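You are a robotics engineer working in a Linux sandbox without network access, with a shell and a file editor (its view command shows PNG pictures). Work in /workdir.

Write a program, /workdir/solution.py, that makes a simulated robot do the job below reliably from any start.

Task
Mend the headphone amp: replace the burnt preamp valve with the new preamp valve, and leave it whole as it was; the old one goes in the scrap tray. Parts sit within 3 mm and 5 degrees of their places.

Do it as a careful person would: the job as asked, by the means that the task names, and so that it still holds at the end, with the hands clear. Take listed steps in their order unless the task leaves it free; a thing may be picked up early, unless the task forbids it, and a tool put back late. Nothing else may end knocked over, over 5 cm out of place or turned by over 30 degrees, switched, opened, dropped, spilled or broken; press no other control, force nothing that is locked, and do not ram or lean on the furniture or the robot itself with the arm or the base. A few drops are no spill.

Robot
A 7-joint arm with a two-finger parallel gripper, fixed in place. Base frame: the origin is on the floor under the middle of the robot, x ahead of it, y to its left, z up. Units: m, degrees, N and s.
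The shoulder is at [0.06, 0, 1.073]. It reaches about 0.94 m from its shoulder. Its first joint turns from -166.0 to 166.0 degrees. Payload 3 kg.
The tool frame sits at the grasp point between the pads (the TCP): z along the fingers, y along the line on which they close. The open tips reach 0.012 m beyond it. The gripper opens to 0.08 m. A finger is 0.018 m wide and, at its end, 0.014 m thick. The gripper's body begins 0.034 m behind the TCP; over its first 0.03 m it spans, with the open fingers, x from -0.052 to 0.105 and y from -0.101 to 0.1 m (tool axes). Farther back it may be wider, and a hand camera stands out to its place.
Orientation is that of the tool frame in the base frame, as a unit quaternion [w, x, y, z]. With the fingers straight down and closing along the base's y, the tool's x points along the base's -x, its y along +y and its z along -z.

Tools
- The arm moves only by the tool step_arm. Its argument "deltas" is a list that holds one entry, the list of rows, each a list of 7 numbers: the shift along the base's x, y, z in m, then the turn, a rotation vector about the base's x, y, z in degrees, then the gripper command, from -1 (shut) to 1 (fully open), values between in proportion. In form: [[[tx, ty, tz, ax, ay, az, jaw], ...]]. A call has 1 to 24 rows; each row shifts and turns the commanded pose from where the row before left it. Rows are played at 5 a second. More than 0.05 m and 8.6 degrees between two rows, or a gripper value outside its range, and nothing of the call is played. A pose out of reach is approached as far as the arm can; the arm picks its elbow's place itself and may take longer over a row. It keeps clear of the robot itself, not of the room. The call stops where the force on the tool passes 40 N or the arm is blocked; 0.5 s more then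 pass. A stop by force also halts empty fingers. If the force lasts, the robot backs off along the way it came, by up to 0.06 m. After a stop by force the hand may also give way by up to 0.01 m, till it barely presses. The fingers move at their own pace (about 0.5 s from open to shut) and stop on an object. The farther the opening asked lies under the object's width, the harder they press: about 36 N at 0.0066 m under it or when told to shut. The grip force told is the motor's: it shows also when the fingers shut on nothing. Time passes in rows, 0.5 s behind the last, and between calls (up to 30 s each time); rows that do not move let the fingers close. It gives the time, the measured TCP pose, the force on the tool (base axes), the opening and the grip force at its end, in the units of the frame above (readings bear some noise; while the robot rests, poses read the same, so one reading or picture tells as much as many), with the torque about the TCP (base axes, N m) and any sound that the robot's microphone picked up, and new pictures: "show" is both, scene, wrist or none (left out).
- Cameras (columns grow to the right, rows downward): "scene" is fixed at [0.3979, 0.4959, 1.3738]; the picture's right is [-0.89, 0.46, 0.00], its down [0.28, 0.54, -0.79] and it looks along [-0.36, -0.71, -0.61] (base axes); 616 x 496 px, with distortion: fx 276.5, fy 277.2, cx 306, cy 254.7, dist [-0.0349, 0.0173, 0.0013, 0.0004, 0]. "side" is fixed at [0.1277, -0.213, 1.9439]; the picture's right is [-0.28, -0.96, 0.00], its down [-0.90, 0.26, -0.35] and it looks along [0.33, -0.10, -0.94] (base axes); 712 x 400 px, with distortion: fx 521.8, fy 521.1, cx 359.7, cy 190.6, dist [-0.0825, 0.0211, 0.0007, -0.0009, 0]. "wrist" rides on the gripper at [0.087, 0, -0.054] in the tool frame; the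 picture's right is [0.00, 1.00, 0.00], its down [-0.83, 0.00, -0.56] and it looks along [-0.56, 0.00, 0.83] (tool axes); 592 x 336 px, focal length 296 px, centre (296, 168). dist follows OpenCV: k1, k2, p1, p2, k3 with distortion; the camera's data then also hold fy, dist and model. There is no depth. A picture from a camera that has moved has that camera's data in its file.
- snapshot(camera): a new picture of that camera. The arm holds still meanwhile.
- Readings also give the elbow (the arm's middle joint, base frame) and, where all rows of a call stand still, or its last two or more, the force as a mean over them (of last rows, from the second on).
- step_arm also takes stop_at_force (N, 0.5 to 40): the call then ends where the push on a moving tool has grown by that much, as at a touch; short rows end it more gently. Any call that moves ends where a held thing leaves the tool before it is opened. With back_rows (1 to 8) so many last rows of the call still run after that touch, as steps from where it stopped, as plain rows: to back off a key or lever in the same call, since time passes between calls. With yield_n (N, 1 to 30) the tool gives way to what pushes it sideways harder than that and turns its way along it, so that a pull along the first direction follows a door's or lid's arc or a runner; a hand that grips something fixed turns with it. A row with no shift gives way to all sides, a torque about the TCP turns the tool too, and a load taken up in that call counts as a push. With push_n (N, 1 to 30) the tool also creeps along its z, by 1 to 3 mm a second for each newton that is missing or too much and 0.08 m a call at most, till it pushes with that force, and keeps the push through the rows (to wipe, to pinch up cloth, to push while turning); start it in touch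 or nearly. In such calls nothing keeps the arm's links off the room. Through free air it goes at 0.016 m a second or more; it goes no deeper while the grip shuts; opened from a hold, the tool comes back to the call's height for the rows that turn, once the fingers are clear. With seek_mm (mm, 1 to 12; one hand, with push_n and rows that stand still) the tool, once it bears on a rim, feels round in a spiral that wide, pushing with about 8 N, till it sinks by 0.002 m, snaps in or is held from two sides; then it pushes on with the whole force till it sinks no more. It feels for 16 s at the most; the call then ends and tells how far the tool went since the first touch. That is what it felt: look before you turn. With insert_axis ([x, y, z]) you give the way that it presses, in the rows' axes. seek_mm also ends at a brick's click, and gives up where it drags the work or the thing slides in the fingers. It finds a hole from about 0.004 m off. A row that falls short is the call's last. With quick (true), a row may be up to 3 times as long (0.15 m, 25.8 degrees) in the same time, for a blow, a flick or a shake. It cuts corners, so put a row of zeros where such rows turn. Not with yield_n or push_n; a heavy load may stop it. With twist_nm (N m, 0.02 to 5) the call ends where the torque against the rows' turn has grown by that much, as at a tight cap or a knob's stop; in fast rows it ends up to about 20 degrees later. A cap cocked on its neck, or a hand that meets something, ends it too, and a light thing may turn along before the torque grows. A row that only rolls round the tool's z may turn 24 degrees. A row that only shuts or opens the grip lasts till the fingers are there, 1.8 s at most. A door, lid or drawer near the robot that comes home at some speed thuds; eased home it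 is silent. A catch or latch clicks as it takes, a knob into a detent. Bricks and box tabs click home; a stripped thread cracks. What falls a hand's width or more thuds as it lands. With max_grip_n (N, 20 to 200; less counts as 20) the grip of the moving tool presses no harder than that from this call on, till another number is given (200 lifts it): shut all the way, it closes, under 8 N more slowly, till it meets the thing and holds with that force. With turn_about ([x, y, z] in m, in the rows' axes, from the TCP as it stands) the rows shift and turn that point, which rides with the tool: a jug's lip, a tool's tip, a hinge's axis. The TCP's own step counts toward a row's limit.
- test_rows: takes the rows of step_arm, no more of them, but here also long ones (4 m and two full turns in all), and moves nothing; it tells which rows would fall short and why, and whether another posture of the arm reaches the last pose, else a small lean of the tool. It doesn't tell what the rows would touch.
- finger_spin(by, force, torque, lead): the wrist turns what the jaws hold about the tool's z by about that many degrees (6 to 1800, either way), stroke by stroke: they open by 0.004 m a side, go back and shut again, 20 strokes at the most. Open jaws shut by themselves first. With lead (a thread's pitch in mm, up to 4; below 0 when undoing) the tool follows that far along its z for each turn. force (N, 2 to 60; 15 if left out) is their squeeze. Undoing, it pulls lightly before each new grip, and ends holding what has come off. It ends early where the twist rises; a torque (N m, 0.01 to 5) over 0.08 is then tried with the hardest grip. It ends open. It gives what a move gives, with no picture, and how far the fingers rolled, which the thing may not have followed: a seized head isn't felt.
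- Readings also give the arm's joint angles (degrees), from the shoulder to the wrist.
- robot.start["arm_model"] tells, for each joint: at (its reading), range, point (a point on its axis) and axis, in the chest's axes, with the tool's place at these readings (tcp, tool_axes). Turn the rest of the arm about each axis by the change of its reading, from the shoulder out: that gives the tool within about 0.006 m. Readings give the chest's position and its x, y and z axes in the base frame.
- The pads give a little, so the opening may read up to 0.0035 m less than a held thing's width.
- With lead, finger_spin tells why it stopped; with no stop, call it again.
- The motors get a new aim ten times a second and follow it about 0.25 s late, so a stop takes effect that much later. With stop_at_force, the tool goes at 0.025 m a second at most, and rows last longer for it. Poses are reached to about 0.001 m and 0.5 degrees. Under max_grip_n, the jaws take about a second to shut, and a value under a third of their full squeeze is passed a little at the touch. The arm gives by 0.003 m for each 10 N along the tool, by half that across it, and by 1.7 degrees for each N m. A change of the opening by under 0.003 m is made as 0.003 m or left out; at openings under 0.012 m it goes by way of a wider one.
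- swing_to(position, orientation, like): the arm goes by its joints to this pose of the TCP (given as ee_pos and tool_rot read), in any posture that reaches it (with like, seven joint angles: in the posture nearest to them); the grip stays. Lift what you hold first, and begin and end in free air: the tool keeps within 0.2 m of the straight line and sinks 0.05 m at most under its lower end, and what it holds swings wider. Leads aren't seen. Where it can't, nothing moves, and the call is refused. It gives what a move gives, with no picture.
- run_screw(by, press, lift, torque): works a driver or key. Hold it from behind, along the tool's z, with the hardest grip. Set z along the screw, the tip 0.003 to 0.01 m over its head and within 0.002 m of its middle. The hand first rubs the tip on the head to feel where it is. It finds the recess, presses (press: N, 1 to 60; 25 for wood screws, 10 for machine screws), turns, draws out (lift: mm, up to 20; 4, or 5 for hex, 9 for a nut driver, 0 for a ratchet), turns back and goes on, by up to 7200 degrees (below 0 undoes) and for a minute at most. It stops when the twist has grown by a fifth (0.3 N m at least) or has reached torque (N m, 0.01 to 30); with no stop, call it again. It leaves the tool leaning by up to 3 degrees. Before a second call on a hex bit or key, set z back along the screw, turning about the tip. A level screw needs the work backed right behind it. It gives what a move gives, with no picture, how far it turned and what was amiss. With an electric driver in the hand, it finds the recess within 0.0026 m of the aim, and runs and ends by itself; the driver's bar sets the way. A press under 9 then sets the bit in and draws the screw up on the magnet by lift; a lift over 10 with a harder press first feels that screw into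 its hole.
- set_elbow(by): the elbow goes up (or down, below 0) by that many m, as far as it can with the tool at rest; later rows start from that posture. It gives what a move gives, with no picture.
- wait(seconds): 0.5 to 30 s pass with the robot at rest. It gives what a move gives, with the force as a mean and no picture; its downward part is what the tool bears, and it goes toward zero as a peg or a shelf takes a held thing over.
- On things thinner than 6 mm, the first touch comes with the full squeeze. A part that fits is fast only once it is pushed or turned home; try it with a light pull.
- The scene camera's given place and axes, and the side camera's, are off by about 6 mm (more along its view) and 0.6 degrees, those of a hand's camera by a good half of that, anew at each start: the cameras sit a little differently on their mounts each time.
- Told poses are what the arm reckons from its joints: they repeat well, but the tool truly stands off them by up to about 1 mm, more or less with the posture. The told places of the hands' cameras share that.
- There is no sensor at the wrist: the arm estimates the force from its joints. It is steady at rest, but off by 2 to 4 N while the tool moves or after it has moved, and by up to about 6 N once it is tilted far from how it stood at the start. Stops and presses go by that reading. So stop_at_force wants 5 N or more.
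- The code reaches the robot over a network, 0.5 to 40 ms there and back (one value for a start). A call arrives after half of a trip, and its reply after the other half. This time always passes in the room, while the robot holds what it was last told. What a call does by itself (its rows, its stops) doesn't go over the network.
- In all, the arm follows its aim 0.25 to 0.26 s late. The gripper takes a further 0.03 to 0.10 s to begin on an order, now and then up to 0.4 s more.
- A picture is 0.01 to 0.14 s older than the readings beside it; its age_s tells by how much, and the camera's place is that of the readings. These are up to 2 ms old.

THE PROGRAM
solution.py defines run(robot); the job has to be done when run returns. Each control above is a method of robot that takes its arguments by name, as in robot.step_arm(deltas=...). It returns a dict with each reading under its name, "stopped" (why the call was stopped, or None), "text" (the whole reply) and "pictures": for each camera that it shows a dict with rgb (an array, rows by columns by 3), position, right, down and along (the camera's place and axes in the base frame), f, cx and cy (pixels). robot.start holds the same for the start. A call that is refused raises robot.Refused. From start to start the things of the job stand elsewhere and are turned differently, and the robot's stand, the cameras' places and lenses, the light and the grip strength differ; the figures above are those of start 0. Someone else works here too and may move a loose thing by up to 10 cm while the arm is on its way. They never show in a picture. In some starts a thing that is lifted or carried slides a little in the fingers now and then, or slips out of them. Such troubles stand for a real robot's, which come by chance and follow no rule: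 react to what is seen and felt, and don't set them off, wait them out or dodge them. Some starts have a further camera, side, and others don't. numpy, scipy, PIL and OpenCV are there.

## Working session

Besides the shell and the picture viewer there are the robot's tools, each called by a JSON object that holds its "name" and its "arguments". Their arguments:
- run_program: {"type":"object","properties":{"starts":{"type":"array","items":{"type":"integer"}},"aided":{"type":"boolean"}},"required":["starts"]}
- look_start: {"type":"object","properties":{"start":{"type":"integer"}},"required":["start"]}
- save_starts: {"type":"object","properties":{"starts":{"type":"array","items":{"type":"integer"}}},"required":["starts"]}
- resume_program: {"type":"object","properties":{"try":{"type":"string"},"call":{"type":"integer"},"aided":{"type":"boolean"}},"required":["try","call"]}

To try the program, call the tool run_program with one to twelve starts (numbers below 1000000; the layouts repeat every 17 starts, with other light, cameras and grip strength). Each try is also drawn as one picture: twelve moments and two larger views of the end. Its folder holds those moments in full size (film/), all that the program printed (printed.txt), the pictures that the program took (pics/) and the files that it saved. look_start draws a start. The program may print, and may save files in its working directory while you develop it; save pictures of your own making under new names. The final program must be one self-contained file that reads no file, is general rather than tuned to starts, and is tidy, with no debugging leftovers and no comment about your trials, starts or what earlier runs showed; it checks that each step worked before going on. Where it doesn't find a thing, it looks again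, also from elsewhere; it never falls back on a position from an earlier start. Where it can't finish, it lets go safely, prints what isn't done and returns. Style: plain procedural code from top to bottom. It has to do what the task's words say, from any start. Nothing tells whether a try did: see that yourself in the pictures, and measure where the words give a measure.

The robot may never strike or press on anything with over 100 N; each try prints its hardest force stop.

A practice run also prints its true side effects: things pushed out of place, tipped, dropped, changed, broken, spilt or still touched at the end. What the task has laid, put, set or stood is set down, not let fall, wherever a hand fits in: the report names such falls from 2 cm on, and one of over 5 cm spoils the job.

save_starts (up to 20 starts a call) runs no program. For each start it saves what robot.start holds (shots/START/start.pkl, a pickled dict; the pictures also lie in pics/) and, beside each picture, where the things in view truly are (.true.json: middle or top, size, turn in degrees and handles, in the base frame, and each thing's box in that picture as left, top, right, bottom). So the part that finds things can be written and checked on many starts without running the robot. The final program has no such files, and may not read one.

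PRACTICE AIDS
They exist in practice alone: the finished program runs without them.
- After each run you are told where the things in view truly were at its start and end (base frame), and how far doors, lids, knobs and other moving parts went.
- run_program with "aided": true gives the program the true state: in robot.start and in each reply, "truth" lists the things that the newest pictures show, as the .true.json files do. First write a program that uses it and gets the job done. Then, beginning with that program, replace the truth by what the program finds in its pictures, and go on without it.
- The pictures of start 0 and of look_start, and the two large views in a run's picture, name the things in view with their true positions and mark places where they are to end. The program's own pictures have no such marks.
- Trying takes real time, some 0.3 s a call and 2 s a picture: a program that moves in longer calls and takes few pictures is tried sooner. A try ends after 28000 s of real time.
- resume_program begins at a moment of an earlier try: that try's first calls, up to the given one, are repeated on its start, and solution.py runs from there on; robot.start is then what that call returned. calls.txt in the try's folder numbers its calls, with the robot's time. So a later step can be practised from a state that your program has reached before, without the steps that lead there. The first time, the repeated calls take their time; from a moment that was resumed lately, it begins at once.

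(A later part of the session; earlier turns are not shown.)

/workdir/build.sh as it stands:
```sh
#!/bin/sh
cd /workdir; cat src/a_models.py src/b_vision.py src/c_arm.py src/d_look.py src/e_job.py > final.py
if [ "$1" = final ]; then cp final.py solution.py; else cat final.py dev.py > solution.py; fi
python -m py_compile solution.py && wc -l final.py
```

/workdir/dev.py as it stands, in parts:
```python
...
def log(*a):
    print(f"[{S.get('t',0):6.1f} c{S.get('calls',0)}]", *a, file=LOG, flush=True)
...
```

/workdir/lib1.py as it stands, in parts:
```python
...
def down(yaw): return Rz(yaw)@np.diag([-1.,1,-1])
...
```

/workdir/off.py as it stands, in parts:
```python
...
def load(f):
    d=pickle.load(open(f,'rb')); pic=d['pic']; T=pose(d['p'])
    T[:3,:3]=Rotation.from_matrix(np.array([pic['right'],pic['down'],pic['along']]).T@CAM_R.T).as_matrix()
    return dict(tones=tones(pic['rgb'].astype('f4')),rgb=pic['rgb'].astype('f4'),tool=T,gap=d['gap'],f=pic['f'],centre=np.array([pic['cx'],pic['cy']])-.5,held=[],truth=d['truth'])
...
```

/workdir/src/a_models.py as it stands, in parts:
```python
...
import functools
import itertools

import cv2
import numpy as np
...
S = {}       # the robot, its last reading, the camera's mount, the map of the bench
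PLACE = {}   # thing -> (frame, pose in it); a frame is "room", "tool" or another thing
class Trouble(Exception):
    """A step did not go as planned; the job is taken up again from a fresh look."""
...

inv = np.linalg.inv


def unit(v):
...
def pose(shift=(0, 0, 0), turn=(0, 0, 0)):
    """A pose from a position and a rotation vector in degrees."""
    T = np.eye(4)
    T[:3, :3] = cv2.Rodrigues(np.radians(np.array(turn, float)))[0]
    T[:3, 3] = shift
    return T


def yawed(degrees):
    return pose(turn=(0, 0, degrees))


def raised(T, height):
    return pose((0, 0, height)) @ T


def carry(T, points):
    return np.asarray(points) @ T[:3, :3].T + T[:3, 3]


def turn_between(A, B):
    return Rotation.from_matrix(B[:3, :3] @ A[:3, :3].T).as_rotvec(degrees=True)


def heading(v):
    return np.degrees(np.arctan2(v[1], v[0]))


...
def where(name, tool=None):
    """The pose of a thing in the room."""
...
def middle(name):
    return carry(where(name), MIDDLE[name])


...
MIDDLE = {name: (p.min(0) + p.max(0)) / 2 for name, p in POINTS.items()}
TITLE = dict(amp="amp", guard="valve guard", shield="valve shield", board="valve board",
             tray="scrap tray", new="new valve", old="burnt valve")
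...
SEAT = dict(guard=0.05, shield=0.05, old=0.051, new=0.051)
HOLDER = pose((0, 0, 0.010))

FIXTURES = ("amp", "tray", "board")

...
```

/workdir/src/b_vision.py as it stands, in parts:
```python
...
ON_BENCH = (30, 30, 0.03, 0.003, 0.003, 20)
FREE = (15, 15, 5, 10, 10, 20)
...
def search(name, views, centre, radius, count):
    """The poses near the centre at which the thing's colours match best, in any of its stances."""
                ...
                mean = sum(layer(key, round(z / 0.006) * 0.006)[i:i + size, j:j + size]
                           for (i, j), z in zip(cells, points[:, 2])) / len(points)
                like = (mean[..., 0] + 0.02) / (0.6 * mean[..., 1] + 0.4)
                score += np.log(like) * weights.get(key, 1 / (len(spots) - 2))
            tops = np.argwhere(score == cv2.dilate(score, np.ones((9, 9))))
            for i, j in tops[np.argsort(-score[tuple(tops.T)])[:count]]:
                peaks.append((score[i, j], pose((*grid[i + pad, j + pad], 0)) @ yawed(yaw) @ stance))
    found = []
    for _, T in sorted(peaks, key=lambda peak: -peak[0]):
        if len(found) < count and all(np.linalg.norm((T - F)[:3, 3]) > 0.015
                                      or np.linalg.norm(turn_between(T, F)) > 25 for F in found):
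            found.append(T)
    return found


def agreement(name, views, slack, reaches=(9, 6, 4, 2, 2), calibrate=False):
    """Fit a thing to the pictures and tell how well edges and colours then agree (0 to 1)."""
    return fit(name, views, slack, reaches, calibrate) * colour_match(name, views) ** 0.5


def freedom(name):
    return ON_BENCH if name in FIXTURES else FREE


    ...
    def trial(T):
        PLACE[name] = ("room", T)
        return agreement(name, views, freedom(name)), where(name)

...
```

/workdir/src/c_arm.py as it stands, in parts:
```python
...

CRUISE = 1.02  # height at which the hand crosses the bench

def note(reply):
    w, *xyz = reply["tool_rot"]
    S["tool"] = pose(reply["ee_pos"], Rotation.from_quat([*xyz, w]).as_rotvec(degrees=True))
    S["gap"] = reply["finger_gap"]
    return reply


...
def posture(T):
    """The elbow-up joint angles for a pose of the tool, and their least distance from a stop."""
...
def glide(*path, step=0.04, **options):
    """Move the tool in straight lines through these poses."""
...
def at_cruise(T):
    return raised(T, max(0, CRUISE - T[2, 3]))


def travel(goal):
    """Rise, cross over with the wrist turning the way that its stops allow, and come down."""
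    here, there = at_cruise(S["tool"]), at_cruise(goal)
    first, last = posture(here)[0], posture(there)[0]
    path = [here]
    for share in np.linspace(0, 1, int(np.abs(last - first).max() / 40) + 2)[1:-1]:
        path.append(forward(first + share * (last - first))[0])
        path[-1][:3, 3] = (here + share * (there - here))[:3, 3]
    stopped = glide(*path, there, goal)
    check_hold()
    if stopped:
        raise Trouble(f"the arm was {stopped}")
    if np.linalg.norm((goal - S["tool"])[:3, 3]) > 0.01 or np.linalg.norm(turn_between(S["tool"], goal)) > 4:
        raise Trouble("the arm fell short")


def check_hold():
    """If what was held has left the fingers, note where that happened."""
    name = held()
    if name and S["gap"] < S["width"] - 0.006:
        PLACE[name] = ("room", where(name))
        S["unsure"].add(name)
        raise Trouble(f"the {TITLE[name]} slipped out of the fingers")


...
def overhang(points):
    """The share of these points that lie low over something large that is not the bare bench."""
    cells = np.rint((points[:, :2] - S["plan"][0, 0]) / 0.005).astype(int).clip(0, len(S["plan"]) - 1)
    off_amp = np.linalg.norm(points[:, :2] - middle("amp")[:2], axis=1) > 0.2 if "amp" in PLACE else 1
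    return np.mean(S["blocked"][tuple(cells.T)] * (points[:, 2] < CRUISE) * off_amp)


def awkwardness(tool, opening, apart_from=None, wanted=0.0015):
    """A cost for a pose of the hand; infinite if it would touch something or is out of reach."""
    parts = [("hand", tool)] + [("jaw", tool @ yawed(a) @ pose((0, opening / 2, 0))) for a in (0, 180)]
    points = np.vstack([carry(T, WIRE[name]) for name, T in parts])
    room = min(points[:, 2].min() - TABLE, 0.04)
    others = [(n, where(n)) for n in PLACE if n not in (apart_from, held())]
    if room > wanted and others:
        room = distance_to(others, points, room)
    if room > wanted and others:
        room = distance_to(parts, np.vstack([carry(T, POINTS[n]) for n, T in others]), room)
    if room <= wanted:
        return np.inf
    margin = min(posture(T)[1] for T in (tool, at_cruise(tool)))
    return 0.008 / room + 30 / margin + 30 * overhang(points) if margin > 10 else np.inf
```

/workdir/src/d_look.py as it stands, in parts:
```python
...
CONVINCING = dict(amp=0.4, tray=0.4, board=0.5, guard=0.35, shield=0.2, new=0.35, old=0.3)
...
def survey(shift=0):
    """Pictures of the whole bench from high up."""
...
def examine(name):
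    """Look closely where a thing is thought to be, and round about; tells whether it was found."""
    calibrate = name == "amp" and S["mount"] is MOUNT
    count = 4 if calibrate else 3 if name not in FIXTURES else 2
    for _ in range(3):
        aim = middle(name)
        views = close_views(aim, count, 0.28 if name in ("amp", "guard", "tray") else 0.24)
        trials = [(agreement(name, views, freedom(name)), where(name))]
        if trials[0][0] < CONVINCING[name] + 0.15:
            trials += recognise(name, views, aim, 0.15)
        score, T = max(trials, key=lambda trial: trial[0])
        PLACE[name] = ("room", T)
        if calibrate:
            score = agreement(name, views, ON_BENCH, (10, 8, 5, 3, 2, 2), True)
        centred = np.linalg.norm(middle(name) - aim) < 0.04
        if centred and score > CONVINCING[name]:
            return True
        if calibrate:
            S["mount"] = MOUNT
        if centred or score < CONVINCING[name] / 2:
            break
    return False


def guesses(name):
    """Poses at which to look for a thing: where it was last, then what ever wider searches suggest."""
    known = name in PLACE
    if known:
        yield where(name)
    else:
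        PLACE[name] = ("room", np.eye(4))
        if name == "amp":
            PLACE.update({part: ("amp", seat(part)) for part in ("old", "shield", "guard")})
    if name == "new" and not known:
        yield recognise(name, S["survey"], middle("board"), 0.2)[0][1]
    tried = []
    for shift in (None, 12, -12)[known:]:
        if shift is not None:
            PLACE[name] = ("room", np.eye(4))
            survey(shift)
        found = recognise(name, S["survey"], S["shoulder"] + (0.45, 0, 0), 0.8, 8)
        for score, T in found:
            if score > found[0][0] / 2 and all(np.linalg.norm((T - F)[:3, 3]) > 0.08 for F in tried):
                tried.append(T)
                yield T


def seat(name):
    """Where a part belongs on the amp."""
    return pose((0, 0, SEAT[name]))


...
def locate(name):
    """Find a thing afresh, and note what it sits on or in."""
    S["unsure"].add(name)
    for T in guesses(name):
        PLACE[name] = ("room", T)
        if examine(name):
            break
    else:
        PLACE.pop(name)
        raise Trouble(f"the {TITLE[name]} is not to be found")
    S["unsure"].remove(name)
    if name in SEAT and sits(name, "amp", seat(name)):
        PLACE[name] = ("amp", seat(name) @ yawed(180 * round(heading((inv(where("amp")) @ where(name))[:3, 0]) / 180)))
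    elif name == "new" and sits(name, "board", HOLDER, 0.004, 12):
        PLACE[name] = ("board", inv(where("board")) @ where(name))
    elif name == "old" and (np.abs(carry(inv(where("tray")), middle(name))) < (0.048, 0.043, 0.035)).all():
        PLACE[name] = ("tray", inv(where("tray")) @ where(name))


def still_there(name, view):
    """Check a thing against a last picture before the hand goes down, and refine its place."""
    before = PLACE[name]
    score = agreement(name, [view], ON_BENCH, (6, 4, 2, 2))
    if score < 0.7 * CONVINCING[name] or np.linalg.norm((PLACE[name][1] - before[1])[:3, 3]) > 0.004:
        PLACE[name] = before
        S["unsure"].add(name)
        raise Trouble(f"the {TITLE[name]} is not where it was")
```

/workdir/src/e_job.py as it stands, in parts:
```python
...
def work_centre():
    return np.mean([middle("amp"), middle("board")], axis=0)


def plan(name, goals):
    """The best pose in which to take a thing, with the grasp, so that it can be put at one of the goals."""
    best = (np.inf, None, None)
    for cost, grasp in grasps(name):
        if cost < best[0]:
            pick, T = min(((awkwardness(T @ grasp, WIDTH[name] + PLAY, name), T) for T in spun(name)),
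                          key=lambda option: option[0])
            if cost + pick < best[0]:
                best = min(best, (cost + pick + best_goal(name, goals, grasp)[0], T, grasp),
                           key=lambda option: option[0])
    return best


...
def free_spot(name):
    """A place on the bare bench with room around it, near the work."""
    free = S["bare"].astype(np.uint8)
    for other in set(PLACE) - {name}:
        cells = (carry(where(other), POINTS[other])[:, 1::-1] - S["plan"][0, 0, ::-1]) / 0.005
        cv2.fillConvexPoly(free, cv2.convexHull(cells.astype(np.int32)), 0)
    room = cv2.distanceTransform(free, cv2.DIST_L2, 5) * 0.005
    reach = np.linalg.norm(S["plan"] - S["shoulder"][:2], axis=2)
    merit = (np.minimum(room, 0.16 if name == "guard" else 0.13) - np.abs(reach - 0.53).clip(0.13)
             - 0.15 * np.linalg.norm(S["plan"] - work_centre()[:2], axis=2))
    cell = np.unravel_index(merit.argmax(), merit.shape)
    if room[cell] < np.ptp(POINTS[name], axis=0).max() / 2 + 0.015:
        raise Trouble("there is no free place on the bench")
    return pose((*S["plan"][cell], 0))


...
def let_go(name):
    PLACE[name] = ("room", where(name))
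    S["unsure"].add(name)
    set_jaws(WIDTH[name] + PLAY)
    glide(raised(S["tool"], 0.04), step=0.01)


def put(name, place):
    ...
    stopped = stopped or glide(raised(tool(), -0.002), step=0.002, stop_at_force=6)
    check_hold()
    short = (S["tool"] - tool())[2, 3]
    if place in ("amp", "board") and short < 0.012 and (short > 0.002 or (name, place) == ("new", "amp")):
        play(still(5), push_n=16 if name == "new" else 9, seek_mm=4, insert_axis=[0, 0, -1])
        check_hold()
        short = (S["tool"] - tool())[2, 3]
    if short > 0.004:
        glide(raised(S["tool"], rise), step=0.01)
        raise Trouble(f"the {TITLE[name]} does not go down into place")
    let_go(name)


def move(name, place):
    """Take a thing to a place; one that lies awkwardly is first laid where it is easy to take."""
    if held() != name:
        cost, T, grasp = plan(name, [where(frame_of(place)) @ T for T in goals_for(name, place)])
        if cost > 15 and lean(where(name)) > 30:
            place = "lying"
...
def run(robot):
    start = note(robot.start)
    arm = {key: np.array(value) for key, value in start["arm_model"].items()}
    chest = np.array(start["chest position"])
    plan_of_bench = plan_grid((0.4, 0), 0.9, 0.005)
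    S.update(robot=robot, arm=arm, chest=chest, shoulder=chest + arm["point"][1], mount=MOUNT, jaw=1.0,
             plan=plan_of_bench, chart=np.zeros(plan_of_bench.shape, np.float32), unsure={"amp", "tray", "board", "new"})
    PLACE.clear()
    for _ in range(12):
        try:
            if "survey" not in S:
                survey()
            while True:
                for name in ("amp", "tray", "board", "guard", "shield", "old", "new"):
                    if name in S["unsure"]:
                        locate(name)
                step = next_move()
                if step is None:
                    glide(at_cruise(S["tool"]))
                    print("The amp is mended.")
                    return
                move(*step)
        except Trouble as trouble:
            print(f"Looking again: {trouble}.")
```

```bash
cd /workdir && ls runs/007_start3 | head -20; head -70 runs/007_start3/log.txt | cut -c1-220
```

```text
calls.txt
film
film.png
log.txt
pics
printed.txt
solution.py
v000.pkl
v001.pkl
v002.pkl
v003.pkl
v004.pkl
v005.pkl
v006.pkl
v007.pkl
v008.pkl
v009.pkl
v010.pkl
v011.pkl
v012.pkl
[  14.0 c8] locate amp
[  14.0 c8]   recognise amp [0, 1, 2, 3] [(0.59, 470, -499, 805), (0.2, 476, -485, 805), (0.2, 468, -513, 805), (0.18, 478, -501, 805)]
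[  40.9 c17]   agree amp [4, 5, 6, 7] 0.34 col 0.51 moved [-0.3 -2.5 -0.2] [ 0.  -0.   0.1] 
[  40.9 c17]   recognise amp [4, 5, 6, 7] [(0.33, 470, -502, 805), (0.17, 464, -517, 805), (0.16, 475, -486, 805), (0.14, 468, -502, 805)]
[  40.9 c17]   agree amp [4, 5, 6, 7] 0.65 col 0.56 moved [ 0.  -1.4 -0. ] [ 0.  -0.  -0.2] 
[  40.9 c17]   found amp room [ 470.1 -502.9  805.1] lean 0.0 yaw -102.7
[  40.9 c17]   mount [-2.6  1.6 -0.6] [-0.8  0.3  0.7]
[  40.9 c17] locate tray
[  40.9 c17]   recognise tray [0, 1, 2, 3] [(0.51, 554, -122, 752), (0.48, 559, -123, 752), (0.48, 560, -123, 752), (0.48, 554, -122, 752)]
[  63.8 c21]   agree tray [8, 9] 0.58 col 0.62 moved [-0.3  2.8 -0. ] [-0.   0.  -1.2] 
[  63.8 c21]   found tray room [ 553.5 -119.7  752.1] lean 0.0 yaw -90.8
[  63.8 c21] locate board
[  63.8 c21]   recognise board [0, 1, 2, 3] [(0.73, 535, -239, 749), (0.73, 535, -239, 749), (0.72, 535, -239, 749), (0.72, 535, -239, 749)]
[  76.4 c25]   agree board [10, 11] 0.70 col 0.61 moved [ 0.1 -0.5 -0. ] [ 0.  -0.   0.4] 
[  76.4 c25]   found board room [ 535.2 -239.3  749. ] lean 0.0 yaw 177.9
[  76.4 c25] locate new
[  76.4 c25]   recognise new [0, 1, 2, 3] [(0.56, 503, -251, 759), (0.53, 500, -248, 758), (0.4, 503, -255, 755), (0.39, 504, -255, 756)]
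[  98.2 c33]   agree new [12, 13, 14] 0.53 col 0.55 moved [-0.9  0.6 -0.9] [ 4.5  3.6 -3.2] err [ 0.2  0.3 -0.2] lean 85.3/85
[  98.2 c33]   found new room [ 501.7 -250.1  757.6] lean 85.3 yaw 170.1
[  98.2 c33]   plan new 7.8 0.4s [-7.  0. 35.] tilt 40 hand 45 [-41.  32.   0. 127.  73.  48.  28.]
[  98.2 c33] take new
[ 103.6 c35]   agree new [15] 0.50 col 0.54 moved [ 0.1  0.  -0. ] [-0.  0. -0.] err [ 0.3  0.3 -0.2] lean 85.3/85
[ 111.9 c41]   lifted tcp [ 497.2 -254.7  795.9] F [-4.0, -2.3, 0.1] gap 0.0194 gf 28.2 J [-54  28  13 130  66  44  34]
[ 111.9 c41] put new board
[ 122.3 c44]   agree new [16] 0.62 col 0.50 moved [-0.5 -2.   0.5] [ 4.7 -1.5 -0. ] err [-0.4 -1.8  0.4] lean 4.9/0
[ 122.3 c44]   agree board [16] 0.76 col 0.59 moved [-0.3  0.2  0. ] [ 0.  -0.  -0.7] 
[ 127.4 c48]    STOP stopped in row 7: the force on the tool changed by as much as was asked; the commanded pose now lies on the ro F [-3.9, -1.0, 3.0] gap 0.0194
[ 127.4 c48]   let go new foot [ 535.2 -239.3  750.7] tcp [ 533.3 -244.   785.5] F [-3.9, -1.0, 3.0] gap 0.0194 gf 28.2 J [ -53   34   18  120   34   45 -137]
[ 130.2 c50] locate new
[ 149.1 c57]   agree new [17, 18, 19] 0.48 col 0.33 moved [-0.4 -0.2 -1.6] [0.1 0.5 4.2] err [-0.5 -0.5 -0.9] lean 0.2/0
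[ 149.1 c57]   recognise new [17, 18, 19] [(0.22, 544, -259, 750), (0.19, 538, -257, 751), (0.15, 518, -226, 752), (0.14, 544, -239, 755)]
[ 149.1 c57]   found new board [ 534.5 -239.5  776.9] lean 0.2 yaw 76.3
[ 149.1 c57]   plan guard 2.5 0.2s [  0.   0. 107.] tilt 0 hand 0 [-52.  27.   0. 108.  -0.  45.  51.]
[ 149.1 c57] take guard
[ 154.4 c59]   agree amp [20] 0.67 col 0.54 moved [0.1 0.3 0. ] [ 0.  0. -0.] 
[ 166.1 c65]   lifted tcp [ 450.3 -498.4 1006.6] F [-0.3, -0.3, -3.3] gap 0.0119 gf 28.5 J [-52  18   0 104   0  58  51]
[ 166.1 c65] put guard aside
[ 176.4 c68]   agree guard [21] 0.67 col 0.45 moved [ 0.2 -0.   0.1] [0.2 0.1 0.1] err [ 0.1 -0.5 -0.4] lean 0.5/0
[ 181.7 c72]    STOP stopped in row 7: the force on the tool changed by as much as was asked; the commanded pose now lies on the ro F [-1.4, -0.6, -1.3] gap 0.0119
[ 181.7 c72]   let go guard foot [ 349.7 -279.5  740.2] tcp [ 349.1 -280.   846.6] F [-1.4, -0.6, -1.3] gap 0.0119 gf 28.0 J [ -44    3    0  156    1   20 -180]
[ 184.3 c74] locate guard
[ 199.7 c80]   agree guard [22, 23, 24] 0.61 col 0.42 moved [ 0.1  0.5 -1. ] [-0.3  0.1  0.1] err [ 0.6 -0.3 -0.2] lean 0.1/0
[ 199.7 c80]   found guard room [ 349.6 -279.3  794.8] lean 0.1 yaw 134.7
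[ 199.7 c80]   plan shield 2.7 0.5s [ 0.  0. 61.] tilt 0 hand 0 [-52.  31.   0. 109.  -0.  40.  51.]
[ 199.7 c80] take shield
[ 204.8 c82]   agree amp [25] 0.67 col 0.60 moved [-0.1 -0.1  0. ] [0. 0. 0.] 
[ 215.6 c88]   lifted tcp [ 449.4 -498.3  930. ] F [-0.6, -0.5, -1.0] gap 0.0308 gf 27.8 J [-88  30  40 107 -24  52  66]
[ 215.6 c88] put shield aside
[ 222.0 c90]   agree shield [26] 0.67 col 0.45 moved [ 0.2 -0.1  0. ] [-0.  0. -0.] err [-0.4 -0.1  0.2] lean 0.1/0
[ 224.7 c93]    STOP stopped in row 2: the force on the tool changed by as much as was asked; the commanded pose now lies on the ro F [-0.5, 2.0, -0.5] gap 0.0308
[ 226.0 c94] TROUBLE the valve shield does not go down into place | tcp [499.7  64.6 865.1] F [-0.7, -0.7, -0.2] gap 0.0308 gf 27.6 J [-94 -23 107 146  41  35  55]
[ 226.0 c94] put shield aside
[ 229.5 c96]   agree shield [27] 0.61 col 0.37 moved [ 0.1 -0.2 -0. ] [-0. -0. -0.] err [ 0.5 -0.1 -0. ] lean 0.2/0
[ 232.1 c99]    STOP stopped in row 2: the force on the tool changed by as much as was asked; the commanded pose now lies on the ro F [-0.5, -1.9, 1.4] gap 0.0308
[ 233.4 c100] TROUBLE the valve shield does not go down into place | tcp [499.4  65.  865.6] F [-1.5, -0.7, -0.1] gap 0.0308 gf 27.4 J [-95 -21 109 146  37  33  57]
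[ 233.4 c100] put shield aside
[ 236.9 c102]   agree shield [28] 0.65 col 0.43 moved [ 0.  -0.1  0.1] [-0.  0.  0.] err [ 0.1 -0.3  0.2] lean 0.2/0
[ 239.5 c105]    STOP stopped in row 2: the force on the tool changed by as much as was asked; the commanded pose now lies on the ro F [-2.2, 1.1, -1.0] gap 0.0308
[ 240.8 c106] TROUBLE the valve shield does not go down into place | tcp [500.   65.8 865.1] F [-1.3, 0.2, -0.5] gap 0.0308 gf 27.7 J [-96 -20 110 146  36  33  58]
[ 240.8 c106] put shield aside
[ 244.4 c108]   agree shield [29] 0.60 col 0.35 moved [ 0.1 -0.2 -0. ] [-0.  0. -0.] err [ 0.1 -0.4 -0.2] lean 0.2/0
[ 247.0 c111]    STOP stopped in row 2: the force on the tool passed its limit at 40 N (the readings are from after the stop); the c F [-0.8, -1.6, 1.0] gap 0.0308
[ 248.3 c112] TROUBLE the valve shield does not go down into place | tcp [500.5  66.1 864.1] F [-0.6, -0.2, -0.1] gap 0.0308 gf 28.5 J [-99 -18 112 146  35  32  58]
[ 248.3 c112] put shield aside
[ 251.9 c114]   agree shield [30] 0.59 col 0.34 moved [ 0.  -0.2  0. ] [-0.1  0.  -0. ] err [ 0.5  0.5 -0.3] lean 0.2/0
[ 254.6 c117]    STOP stopped in row 2: the force on the tool changed by as much as was asked; the commanded pose now lies on the ro F [-0.6, -0.2, 0.1] gap 0.0308
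[ 255.9 c118] TROUBLE the valve shield does not go down into place | tcp [500.2  65.1 864.6] F [-0.1, -0.4, -0.6] gap 0.0308 gf 28.2 J [-97 -19 110 146  35  32  59]
[ 255.9 c118] put shield aside
[ 259.4 c120]   agree shield [31] 0.60 col 0.36 moved [ 0.1 -0.3 -0. ] [-0.1  0.   0. ] err [ 0.7 -0.2 -0.1] lean 0.2/0
[ 262.1 c123]    STOP stopped in row 2: the force on the tool changed by as much as was asked; the commanded pose now lies on the ro F [-2.0, 0.6, -1.3] gap 0.0308
```

View /workdir/runs/007_start3/film.png

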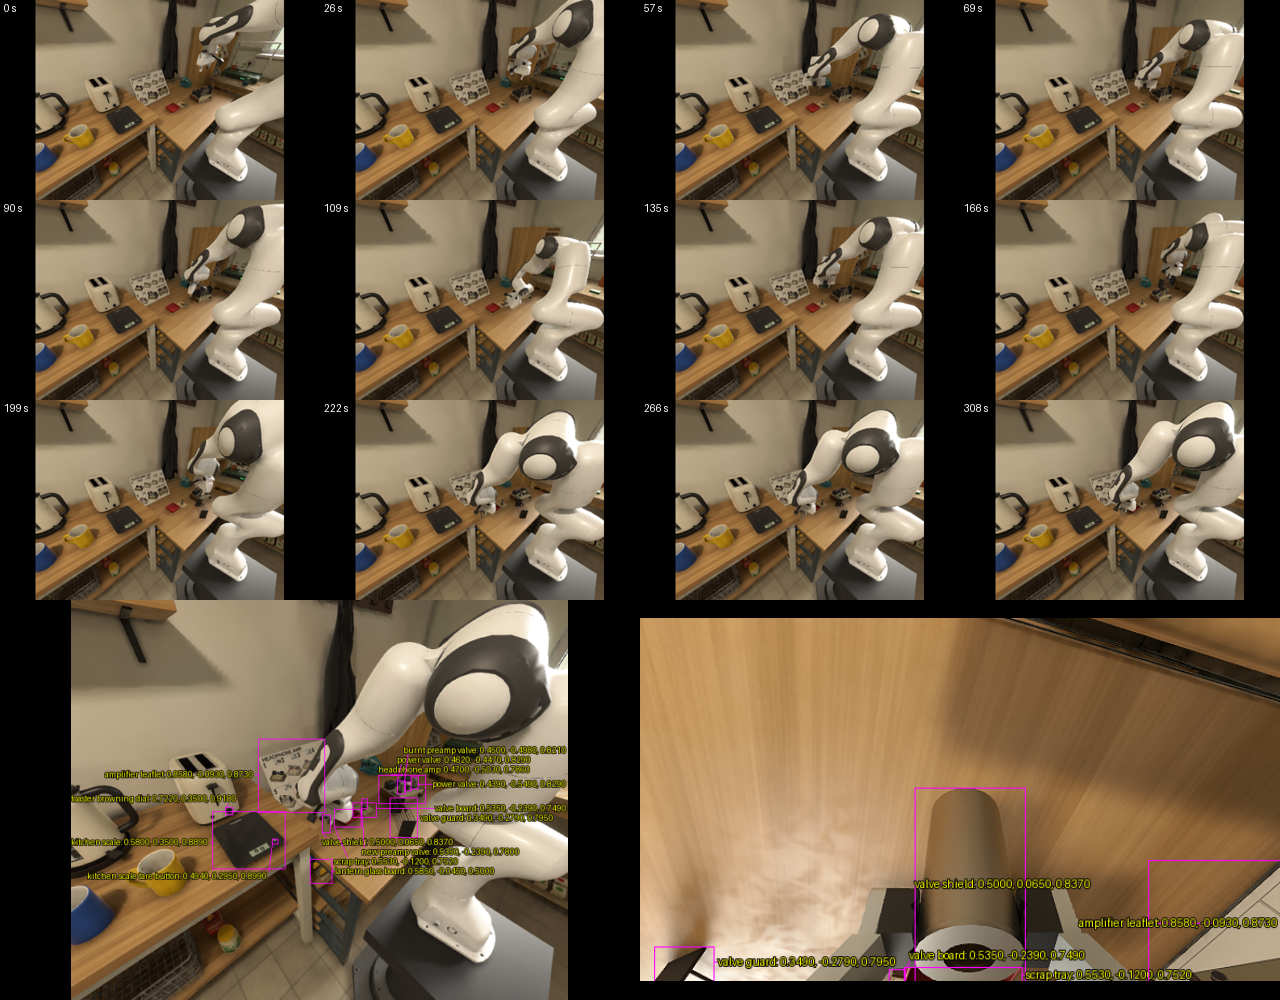

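```bash
cd /workdir && python - <<'EOF'
import re
s=open('src/c_arm.py').read()
a=s.index('def travel'); b=s.index('def check_hold')
s=s[:a]+'''def travel(goal):
    """Rise, swing over into the elbow-up posture for the goal, and come down."""
    there = at_cruise(goal)
    stopped = glide(at_cruise(S["tool"])) if S["tool"][2, 3] < CRUISE - 0.005 else None
    if not stopped:
        *xyz, w = Rotation.from_matrix(there[:3, :3]).as_quat().tolist()
        try:
            stopped = note(S["robot"].swing_to(position=there[:3, 3].tolist(), orientation=[w, *xyz],
                                               like=posture(there)[0].tolist()))["stopped"]
        except S["robot"].Refused:
            log('REFUSED', sys.exc_info()[1])
            stopped = glide(there)
    stopped = stopped or glide(goal)
    check_hold()
    if stopped:
        raise Trouble(f"the arm was {stopped}")
    if np.linalg.norm((goal - S["tool"])[:3, 3]) > 0.01 or np.linalg.norm(turn_between(S["tool"], goal)) > 4:
        raise Trouble("the arm fell short")


'''+s[b:]
s=s.replace("CRUISE = 1.02","CRUISE = 1.05")
s=s.replace('''    off_amp = np.linalg.norm(points[:, :2] - middle("amp")[:2], axis=1) > 0.2 if "amp" in PLACE else 1
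    return np.mean(S["blocked"][tuple(cells.T)] * (points[:, 2] < CRUISE) * off_amp)''','''    off_amp = np.linalg.norm(points[:, :2] - middle("amp")[:2], axis=1) > 0.2
    return np.mean(S["blocked"][tuple(cells.T)] * (points[:, 2] < CRUISE - 0.03) * off_amp)''')
s=s.replace("    if room > wanted and others:\n","    if room > wanted:\n")
open('src/c_arm.py','w').write(s)

s=open('src/d_look.py').read()
a=s.index('def guesses'); b=s.index('def seat(')
s=s[:a]+'''def guesses(name):
    """Poses at which to look for a thing: where it was last, then what ever wider searches suggest."""
    known = bool(PLACE[name][1][:3, 3].any())
    if known:
        yield where(name)
    elif name == "new":
        yield recognise(name, S["survey"], middle("board"), 0.2)[0][1]
    tried = []
    for shift in (None, 12, -12)[known:]:
        if shift is not None:
            survey(shift)
        found = recognise(name, S["survey"], S["shoulder"] + (0.45, 0, 0), 0.8, 8)
        for score, T in found:
            if score > found[0][0] / 2 and all(np.linalg.norm((T - F)[:3, 3]) > 0.08 for F in tried):
                tried.append(T)
                yield T


'''+s[b:]
s=s.replace('''    S["unsure"].add(name)
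    for T in guesses(name):''','''    before = PLACE[name]
    for T in guesses(name):''')
s=s.replace("        PLACE.pop(name)\n","        PLACE[name] = before\n")
s=s.replace('''        PLACE[name] = before
        S["unsure"].add(name)
        raise Trouble(f"the {TITLE[name]} is not where''','''        PLACE[name] = before
        S["unsure"] |= {name, before[0]} - {"room"}
        raise Trouble(f"the {TITLE[name]} is not where''')
s=s.replace('''        trials = [(agreement(name, views, freedom(name)), where(name))]
        if trials[0][0] < CONVINCING[name] + 0.15:
            trials += recognise(name, views, aim, 0.15)
''','''        trials = [trial(name, views, where(name))]
        if trials[0][0] < CONVINCING[name] + 0.15:
            trials += recognise(name, views, aim, 0.15)
            trials += [trial(name, views, where(frame) @ home) for frame, home in HOMES.get(name, ())]
''')
open('src/d_look.py','w').write(s)

s=open('src/b_vision.py').read()
a=s.index('def freedom')
s=s[:a]+'''def trial(name, views, T):
    """The agreement that a thing reaches when fitted from this pose, and the pose that it comes to."""
    PLACE[name] = ("room", T)
    return agreement(name, views, ON_BENCH if name in FIXTURES else FREE), where(name)


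def recognise(name, views, centre, radius, count=5):
    """Trials of the poses near the centre that may explain the pictures, the best first."""
    trials = [trial(name, views, T) for T in search(name, views, centre, radius, count)]
    best = max(trials, key=first)[1]
    pivot = pose(carry(best, MIDDLE[name]))
    trials += [trial(name, views, pivot @ yawed(turn) @ inv(pivot) @ best) for turn in (90, 180, 270)]
    return sorted(trials, key=first, reverse=True)
'''
s=s.replace("sorted(peaks, key=lambda peak: -peak[0])","sorted(peaks, key=first, reverse=True)")
open('src/b_vision.py','w').write(s)

s=open('src/a_models.py').read()
s=s.replace("inv = np.linalg.inv\n","inv = np.linalg.inv\nfirst = operator.itemgetter(0)\n").replace("import itertools\n","import itertools\nimport operator\n")
s=s.replace("HOLDER = pose((0, 0, 0.010))\n","""HOLDER = pose((0, 0, 0.010))
HOMES = {name: [("amp", pose((0, 0, SEAT[name])))] + [("board", HOLDER)] * (name == "new") for name in SEAT}
""")
open('src/a_models.py','w').write(s)

s=open('src/e_job.py').read()
s=s.replace("key=lambda option: option[0]","key=first")
s=s.replace('''    reach = np.linalg.norm(S["plan"] - S["shoulder"][:2], axis=2)
    merit = (np.minimum(room, 0.16 if name == "guard" else 0.13) - np.abs(reach - 0.53).clip(0.13)
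             - 0.15 * np.linalg.norm(S["plan"] - work_centre()[:2], axis=2))
''','''    spokes = np.moveaxis(S["plan"] - S["shoulder"][:2], 2, 0)
    bearings = [heading(middle(fixture) - S["shoulder"]) for fixture in FIXTURES]
    outside = np.abs(heading(spokes) - heading(spokes).clip(min(bearings), max(bearings)))
    merit = (np.minimum(room, 0.14 if name == "guard" else 0.1) - 0.02 * outside
             - 0.7 * np.abs(np.hypot(*spokes) - 0.56).clip(0.1)
             - 0.1 * np.linalg.norm(S["plan"] - work_centre()[:2], axis=2))
''')
s=s.replace('''        glide(raised(S["tool"], rise), step=0.01)
        raise Trouble(f"the {TITLE[name]} does not go down into place")
    let_go(name)
''','''        glide(raised(S["tool"], rise), step=0.01)
        if frame == "room":
            S["shunned"].append(goal[:2, 3])
        else:
            S["unsure"].add(frame)
        raise Trouble(f"the {TITLE[name]} does not go down into place")
    let_go(name)
    if place == "aside":
        S["unsure"].remove(name)
''')
s=s.replace('''    room = cv2.distanceTransform''','''    for spot in S["shunned"]:
        free[np.linalg.norm(S["plan"] - spot, axis=2) < 0.03] = 0
    room = cv2.distanceTransform''')
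s=s.replace('''unsure={"amp", "tray", "board", "new"})
    PLACE.clear()
''','''shunned=[], unsure={"amp", "tray", "board", "new"})
    PLACE.update({name: ("room", np.eye(4)) for name in S["unsure"]})
    PLACE.update({name: ("amp", seat(name)) for name in ("old", "shield", "guard")})
''')
open('src/e_job.py','w').write(s)
s=open('src/d_look.py').read()
s=s.replace("key=lambda trial: trial[0]","key=first")
open('src/d_look.py','w').write(s)
EOF
./build.sh; python - <<'EOF'
import json,glob
import numpy as np
for s in range(17):
    T={}
    for f in glob.glob(f'/workdir/shots/{s}/pics/*.true.json'):
        d=json.load(open(f))
        for t in (d if isinstance(d,list) else d['things']): T[t['name']]=t
    def c(n):
        t=T.get(n)
        if not t: return '-'
        p=np.array(t.get('centre',t.get('top')))[:2]; 
        return f"{np.hypot(p[0]-.06,p[1]):.2f}@{np.degrees(np.arctan2(p[1],p[0]-.06)):.0f}"
    print(s,*[f'{n.split()[-1][:5]} {c(n)}' for n in ('headphone amp','valve board','new preamp valve','scrap tray inside','amplifier leaflet','kitchen scale')])
EOF
```

```text
1094 final.py
0 amp 0.74@-56 board - valve 0.53@-18 insid 0.50@-6 leafl - scale -
1 amp 0.75@9 board 0.64@45 valve 0.66@48 insid 0.65@57 leafl - scale -
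2 amp 0.63@4 board 0.64@41 valve 0.69@40 insid 0.65@52 leafl - scale -
3 amp 0.65@-51 board 0.53@-27 valve 0.51@-30 insid 0.51@-14 leafl - scale -
4 amp 0.70@-40 board 0.53@-10 valve 0.52@-20 insid 0.55@4 leafl - scale -
5 amp 0.59@-43 board 0.54@-4 valve 0.49@-3 insid 0.50@11 leafl - scale -
6 amp 0.65@-36 board - valve 0.58@-12 insid 0.56@-0 leafl - scale -
7 amp 0.74@17 board 0.59@40 valve 0.61@47 insid 0.56@53 leafl - scale -
8 amp 0.76@13 board - valve 0.63@38 insid 0.60@49 leafl - scale -
9 amp 0.68@-1 board - valve 0.62@33 insid 0.61@44 leafl - scale -
10 amp 0.78@8 board 0.60@36 valve 0.62@34 insid 0.61@47 leafl - scale -
11 amp 0.75@-38 board - valve 0.53@-27 insid 0.52@-12 leafl - scale -
12 amp 0.68@-2 board - valve 0.66@38 insid 0.66@48 leafl - scale -
13 amp 0.76@-35 board - valve 0.54@-24 insid 0.51@-6 leafl - scale -
14 amp 0.65@28 board - valve 0.57@46 insid 0.64@57 leafl - scale -
15 amp 0.74@-50 board 0.53@-10 valve 0.59@-12 insid 0.54@4 leafl - scale -
16 amp 0.70@4 board - valve 0.74@32 insid 0.72@43 leafl - scale -
```

{"name": "run_program", "arguments": {"starts": [3], "aided": true}}

```text
start 3: the program ran to its end; ended at 1376 s after 784 calls; force stops 8, the hardest at 40 N; side effects: scale is still touched; picture: runs/008_start3/film.png
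truly, at the start (base frame, m): headphone amp middle [0.47, -0.503, 0.786], turned -103.0 degrees; valve shield middle [0.45, -0.498, 0.823], turned -103.0 degrees; valve guard middle [0.45, -0.498, 0.845], turned -103.0 degrees; power valve middle [0.462, -0.447, 0.829], turned -103.0 degrees; power valve middle [0.439, -0.549, 0.829], turned -103.0 degrees; new preamp valve middle [0.5, -0.252, 0.758], turned -43.0 degrees; burnt preamp valve middle [0.45, -0.498, 0.821], turned -103.0 degrees; scrap tray inside top [0.553, -0.12, 0.744], turned -91.0 degrees; valve board middle [0.535, -0.239, 0.749], turned -92.0 degrees; scrap tray middle [0.553, -0.12, 0.752], turned -91.0 degrees
truly, at the end (base frame, m): headphone amp middle [0.47, -0.503, 0.786], turned -103.0 degrees; valve shield middle [0.675, -0.24, 0.773], turned 30.0 degrees; valve guard middle [0.35, -0.28, 0.795], turned 135.0 degrees; power valve middle [0.462, -0.447, 0.829], turned -103.0 degrees; power valve middle [0.439, -0.549, 0.829], turned -103.0 degrees; new preamp valve middle [0.469, -0.529, 0.801], turned -155.0 degrees; burnt preamp valve middle [0.551, -0.118, 0.754], turned 14.0 degrees; scrap tray inside top [0.553, -0.12, 0.744], turned -91.0 degrees; kitchen scale middle [0.582, 0.351, 0.889], turned -90.0 degrees; toaster browning dial middle [0.722, 0.35, 0.918], turned to 100.0 degrees (shut 0.0, open 250.0); kitchen scale tare button middle [0.496, 0.296, 0.899], slid to -0.0 (shut 0.0, open 0.002); toaster lever middle [0.831, 0.38, 1.006], slid to -0.0 (shut 0.0, open 0.076); toaster middle [0.862, 0.38, 0.975], turned -90.0 degrees
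truly, parts that move: kitchen scale tare button slides from 0 (shut) to 2 (open) mm: -0 at the start, -0 to -0 on the way, -0 at the end; toaster browning dial turns from 0 (shut) to 250 (open) degrees: 100 at the start, 100 to 100 on the way, 100 at the end; toaster lever slides from 0 (shut) to 76 (open) mm: -0 at the start, -0 to -0 on the way, -0 at the end; toaster cancel button slides from 0 (shut) to 2 (open) mm: -0 at the start, -0 to -0 on the way, -0 at the end
Looking again: the new valve does not go down into place.
Looking again: the new valve does not go down into place.
Looking again: the arm fell short.
Looking again: the arm was stopped in row 4: the force on the tool passed its limit at 40 N (the readings are from after the stop); the commanded pose is now the measured one.
Looking again: the arm was stopped in row 4: the force on the tool passed its limit at 40 N (the readings are from after the stop); the commanded pose is now the measured one.
Looking again: the arm was stopped in row 4: the force on the tool passed its limit at 40 N (the readings are from after the stop); the commanded pose is now the measured one.
Looking again: the arm fell short.
Looking again: the arm was stopped in row 4: the force on the tool passed its limit at 40 N (the readings are from after the stop); the commanded pose is now the measured one.
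Looking again: the arm was stopped in row 4: the force on the tool passed its limit at 40 N (the readings are from after the stop); the commanded pose is now the measured one.
Looking again: the arm was stopped in row 4: the force on the tool passed its limit at 40 N (the readings are from after the stop); the commanded pose is now the measured one.
Looking again: the arm was stopped in row 4: the force on the tool passed its limit at 40 N (the readings are from after the stop); the commanded pose is now the measured one.
Looking again: the arm was stopped in row 4: the force on the tool passed its limit at 40 N (the readings are from after the stop); the commanded pose is now the measured one.
```

```bash
cd /workdir; awk '/put guard aside/{p=1} p' runs/008_start3/log.txt | head -64 | cut -c1-230; grep -c . runs/008_start3/log.txt; grep REFUSED runs/008_start3/log.txt | head -3
```

```text
[ 176.4 c97] put guard aside
[ 185.9 c101]   agree guard [21] 0.67 col 0.45 moved [0.1 0.1 0.4] [0.1 0.1 0.1] err [-0.2 -0.3  0.3] lean 0.3/0
[ 191.3 c105]    STOP stopped in row 8: the force on the tool changed by as much as was asked; the commanded pose now lies on the ro F [-0.9, -1.0, 1.3] gap 0.0119
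[ 191.3 c105]   let go guard foot [ 349.9 -279.9  740.3] tcp [ 349.9 -280.   846.3] F [-0.9, -1.0, 1.3] gap 0.0119 gf 27.8 J [ -38    4   -6  155    1   22 -179]
[ 194.1 c107]   plan shield 2.1 0.2s [ 0.  0. 61.] tilt 0 hand 0 [-52.  31.   0. 109.  -0.  40.  51.]
[ 194.1 c107] take shield
[ 204.1 c111]   agree amp [22] 0.65 col 0.61 moved [ 0.1 -0.4  0. ] [ 0.  0. -0.] 
[ 214.9 c117]   lifted tcp [ 450.2 -497.9  930.9] F [-1.2, -1.1, -0.9] gap 0.0305 gf 28.4 J [-49  24  -3 108   2  49  50]
[ 214.9 c117] put shield aside
[ 222.0 c121]   agree shield [23] 0.72 col 0.58 moved [-0.2 -0.1  0.5] [ 0. -0. -0.] err [-0.2  0.1  0.4] lean 0.2/0
[ 227.0 c125]   let go shield foot [ 675.1 -240.4  740.4] tcp [ 674.9 -240.6  801. ] F [-0.5, -0.6, 3.8] gap 0.0305 gf 27.3 J [-22  41   0 101  -1  38 -51]
[ 229.9 c127]   plan old 2.0 0.2s [ 0.  0. 46.] tilt 0 hand 0 [-52.  33.   0. 108.  -0.  39.  51.]
[ 229.9 c127] take old
[ 237.3 c131]   agree amp [24] 0.62 col 0.62 moved [ 0.3 -0.1  0.1] [ 0. -0. -0.] 
[ 246.1 c137]   lifted tcp [ 450.4 -499.   866.4] F [-1.5, -0.5, 1.0] gap 0.0197 gf 27.9 J [-50  30  -2 109   2  41  50]
[ 246.1 c137] put old tray
[ 251.9 c141]   agree old [25] 0.67 col 0.50 moved [ 0.  -0.   0.7] [ 0. -0. -0.] err [ 0.2 -0.   0.1] lean 40.1/40
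[ 251.9 c141]   agree tray [25] 0.55 col 0.62 moved [ 0.6 -3.  -0. ] [-0.   0.   0.1] 
[ 257.3 c145]    STOP stopped in row 8: the force on the tool changed by as much as was asked; the commanded pose now lies on the ro F [-3.0, 0.4, 2.9] gap 0.0197
[ 257.3 c145]   let go old foot [ 550.9 -105.3  746. ] tcp [ 557.8 -133.8  780.4] F [-3.0, 0.4, 2.9] gap 0.0197 gf 28.4 J [-26  37   2 113  34  62  27]
[ 260.1 c147] locate old
[ 280.0 c159]   agree old [26, 27, 28] 0.21 col 0.25 moved [-1.8  3.8 -4.9] [-1.3  0.1  5.3] err [ 2.9 -2.1 10.1] lean 38.9/90
[ 280.0 c159]   recognise old [26, 27, 28] [(0.57, 550, -116, 754), (0.56, 550, -116, 754), (0.25, 553, -116, 752), (0.13, 552, -116, 750)]
[ 280.0 c159]   agree old [26, 27, 28] 0.00 col 0.00 moved [0. 0. 0.] [0. 0. 0.] err [-100.6 -380.7   66.9] lean 0.0/90
[ 280.0 c159]   found old tray [ 550.4 -115.9  754.2] lean 88.8 yaw -129.9
[ 280.0 c159]   plan new 2.5 0.3s [ 0.  0. 46.] tilt 0 hand 0 [-27.  26.   0. 130.  -0.  24. -44.]
[ 280.0 c159] take new
[ 289.0 c163]   agree new [29] 0.51 col 0.40 moved [ 0.2  0.  -0. ] [-0.  -0.   6.5] err [-0.1 -0.6 -0.4] lean 0.1/0
[ 296.8 c168]   lifted tcp [ 534.7 -239.   825.6] F [-0.9, 1.5, -2.7] gap 0.0194 gf 28.4 J [-27  22   0 131   0  28 -50]
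[ 296.8 c168] put new amp
[ 304.4 c172]   agree new [30] 0.70 col 0.57 moved [ 0.9  0.9 -1.1] [-1.4  1.3  0. ] err [ 1.   0.4 -1.3] lean 1.9/0
[ 304.4 c172]   agree amp [30] 0.62 col 0.55 moved [0.2 0.1 0.1] [-0.  0.  0.] 
[ 309.0 c176]    STOP stopped in row 6: the force on the tool changed by as much as was asked; the commanded pose now lies on the ro F [-1.8, 0.4, 1.9] gap 0.0194
[ 316.8 c177]    STOP stopped in row 5: it sank and bears again, or is held from two sides; the commanded pose is now the measured o F [-1.2, -0.8, 1.5] gap 0.0194
[ 316.8 c177]   push t: 316.8 | ee_pos: [0.4465, -0.4991, 0.8408] | tool_rot: [0.022, -0.401, 0.916, -0.015] | force: [-1.2, -0.8, 1.5] | mean force: [-1.95, -0.17, 7.33] | ft_torque: [0.1, 0.07, -0.07] | finger_gap: 0.0194 | grip
[ 316.8 c177]   let go new foot [ 449.4 -499.2  793.7] tcp [ 446.5 -499.1  840.8] F [-1.2, -0.8, 1.5] gap 0.0194 gf 27.9 J [ -53   32    1  111    3   35 -102]
[ 319.6 c179] locate new
[ 339.3 c191]   agree new [31, 32, 33] 0.66 col 0.61 moved [-3.4 -1.   1.3] [ 3.  -9.   0.3] err [-0.3 -0.3 -1. ] lean 10.9/12
[ 339.3 c191]   found new room [ 445.1 -499.3  822.8] lean 10.9 yaw 47.9
[ 339.3 c191]   plan new 2.4 0.3s [ 0.  0. 46.] tilt 0 hand 11 [-54.  31.   0. 113.  18.  31.  34.]
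[ 339.3 c191] take new
[ 344.5 c195]   agree new [34] 0.68 col 0.62 moved [-0.4 -0.4  0. ] [ 0.  -0.   6.1] err [-0.7 -0.8 -1. ] lean 10.9/12
[ 353.1 c201]   lifted tcp [ 441.5 -500.3  870.8] F [-0.5, -0.5, -1.6] gap 0.0192 gf 27.6 J [-56  28   2 113  16  36  29]
[ 353.1 c201] put new board
[ 359.6 c205]   agree new [35] 0.53 col 0.42 moved [-0.3  0.   0.5] [0.  0.6 0. ] err [-0.1 -0.2  0.1] lean 0.8/1
[ 359.6 c205]   agree board [35] 0.87 col 0.81 moved [-0.4 -0.5  0. ] [-0.  -0.   0.1] 
[ 364.5 c209]   let go new foot [ 535.  -239.5  750. ] tcp [ 535.4 -239.8  795.8] F [-1.9, 0.5, 4.9] gap 0.0192 gf 28.1 J [-36  26   8 130  -8  24 -19]
[ 367.3 c211] locate new
[ 388.9 c223]   agree new [36, 37, 38] 0.50 col 0.35 moved [-0.   0.5 -0.8] [-0.3 -0.  25.6] err [ 0.1 -0.1 -0.7] lean 0.2/0
[ 388.9 c223]   recognise new [36, 37, 38] [(0.16, 419, -334, 754), (0.14, 428, -337, 750), (0.14, 417, -333, 762), (0.13, 431, -334, 753)]
[ 388.9 c223]   agree new [36, 37, 38] 0.00 col 0.00 moved [0. 0. 0.] [0. 0. 0.] err [ -84.4 -259.6   41. ] lean 0.0/0
[ 388.9 c223]   agree new [36, 37, 38] 0.50 col 0.35 moved [ 0.6  0.2 -0.8] [-0.4  0.   2. ] err [ 0.1 -0.1 -0.7] lean 0.4/0
[ 388.9 c223]   found new board [ 535.1 -239.1  777.1] lean 0.2 yaw 22.7
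[ 388.9 c223]   plan new 2.5 0.3s [ 0.  0. 46.] tilt 0 hand 0 [-27.  26.   0. 130.  -1.  24. -79.]
[ 388.9 c223] take new
[ 396.8 c227]   agree new [39] 0.51 col 0.45 moved [0.4 0.2 0. ] [-0.   0.   1.5] err [ 0.5  0.1 -0.7] lean 0.2/0
[ 405.5 c233]   lifted tcp [ 534.9 -238.7  824.5] F [-0.5, -1.4, -0.5] gap 0.0192 gf 28.5 J [-25  22  -2 131   0  27 -81]
[ 405.5 c233] put new amp
[ 413.3 c237]   agree new [40] 0.69 col 0.58 moved [ 0.1 -0.3  0.1] [ 0.7  0.  -0. ] err [ 0.1 -0.5 -0.9] lean 0.8/0
[ 413.3 c237]   agree amp [40] 0.70 col 0.66 moved [-0.4  0.2  0.1] [0. 0. 0.] 
[ 417.9 c241]    STOP stopped in row 6: the force on the tool changed by as much as was asked; the commanded pose now lies on the ro F [-0.1, 1.3, 3.4] gap 0.0192
[ 426.2 c242]    STOP stopped in row 5: it sank and bears again, or is held from two sides; the commanded pose is now the measured o F [-0.8, -0.2, 2.5] gap 0.0194
[ 426.2 c242]   push t: 426.2 | ee_pos: [0.4524, -0.4966, 0.842] | tool_rot: [-0.008, 0.695, 0.719, -0.011] | force: [-0.8, -0.2, 2.5] | mean force: [-2.13, 0.44, 8.31] | ft_torque: [0.04, 0.13, -0.01] | finger_gap: 0.0194 | gripp
[ 427.5 c243] TROUBLE the new valve does not go down into place | tcp [ 452.2 -496.4  870.1] F [-0.5, -1.0, -1.2] gap 0.0194 gf 27.9 J [-48  30  -3 108   0  43  37]
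347
```

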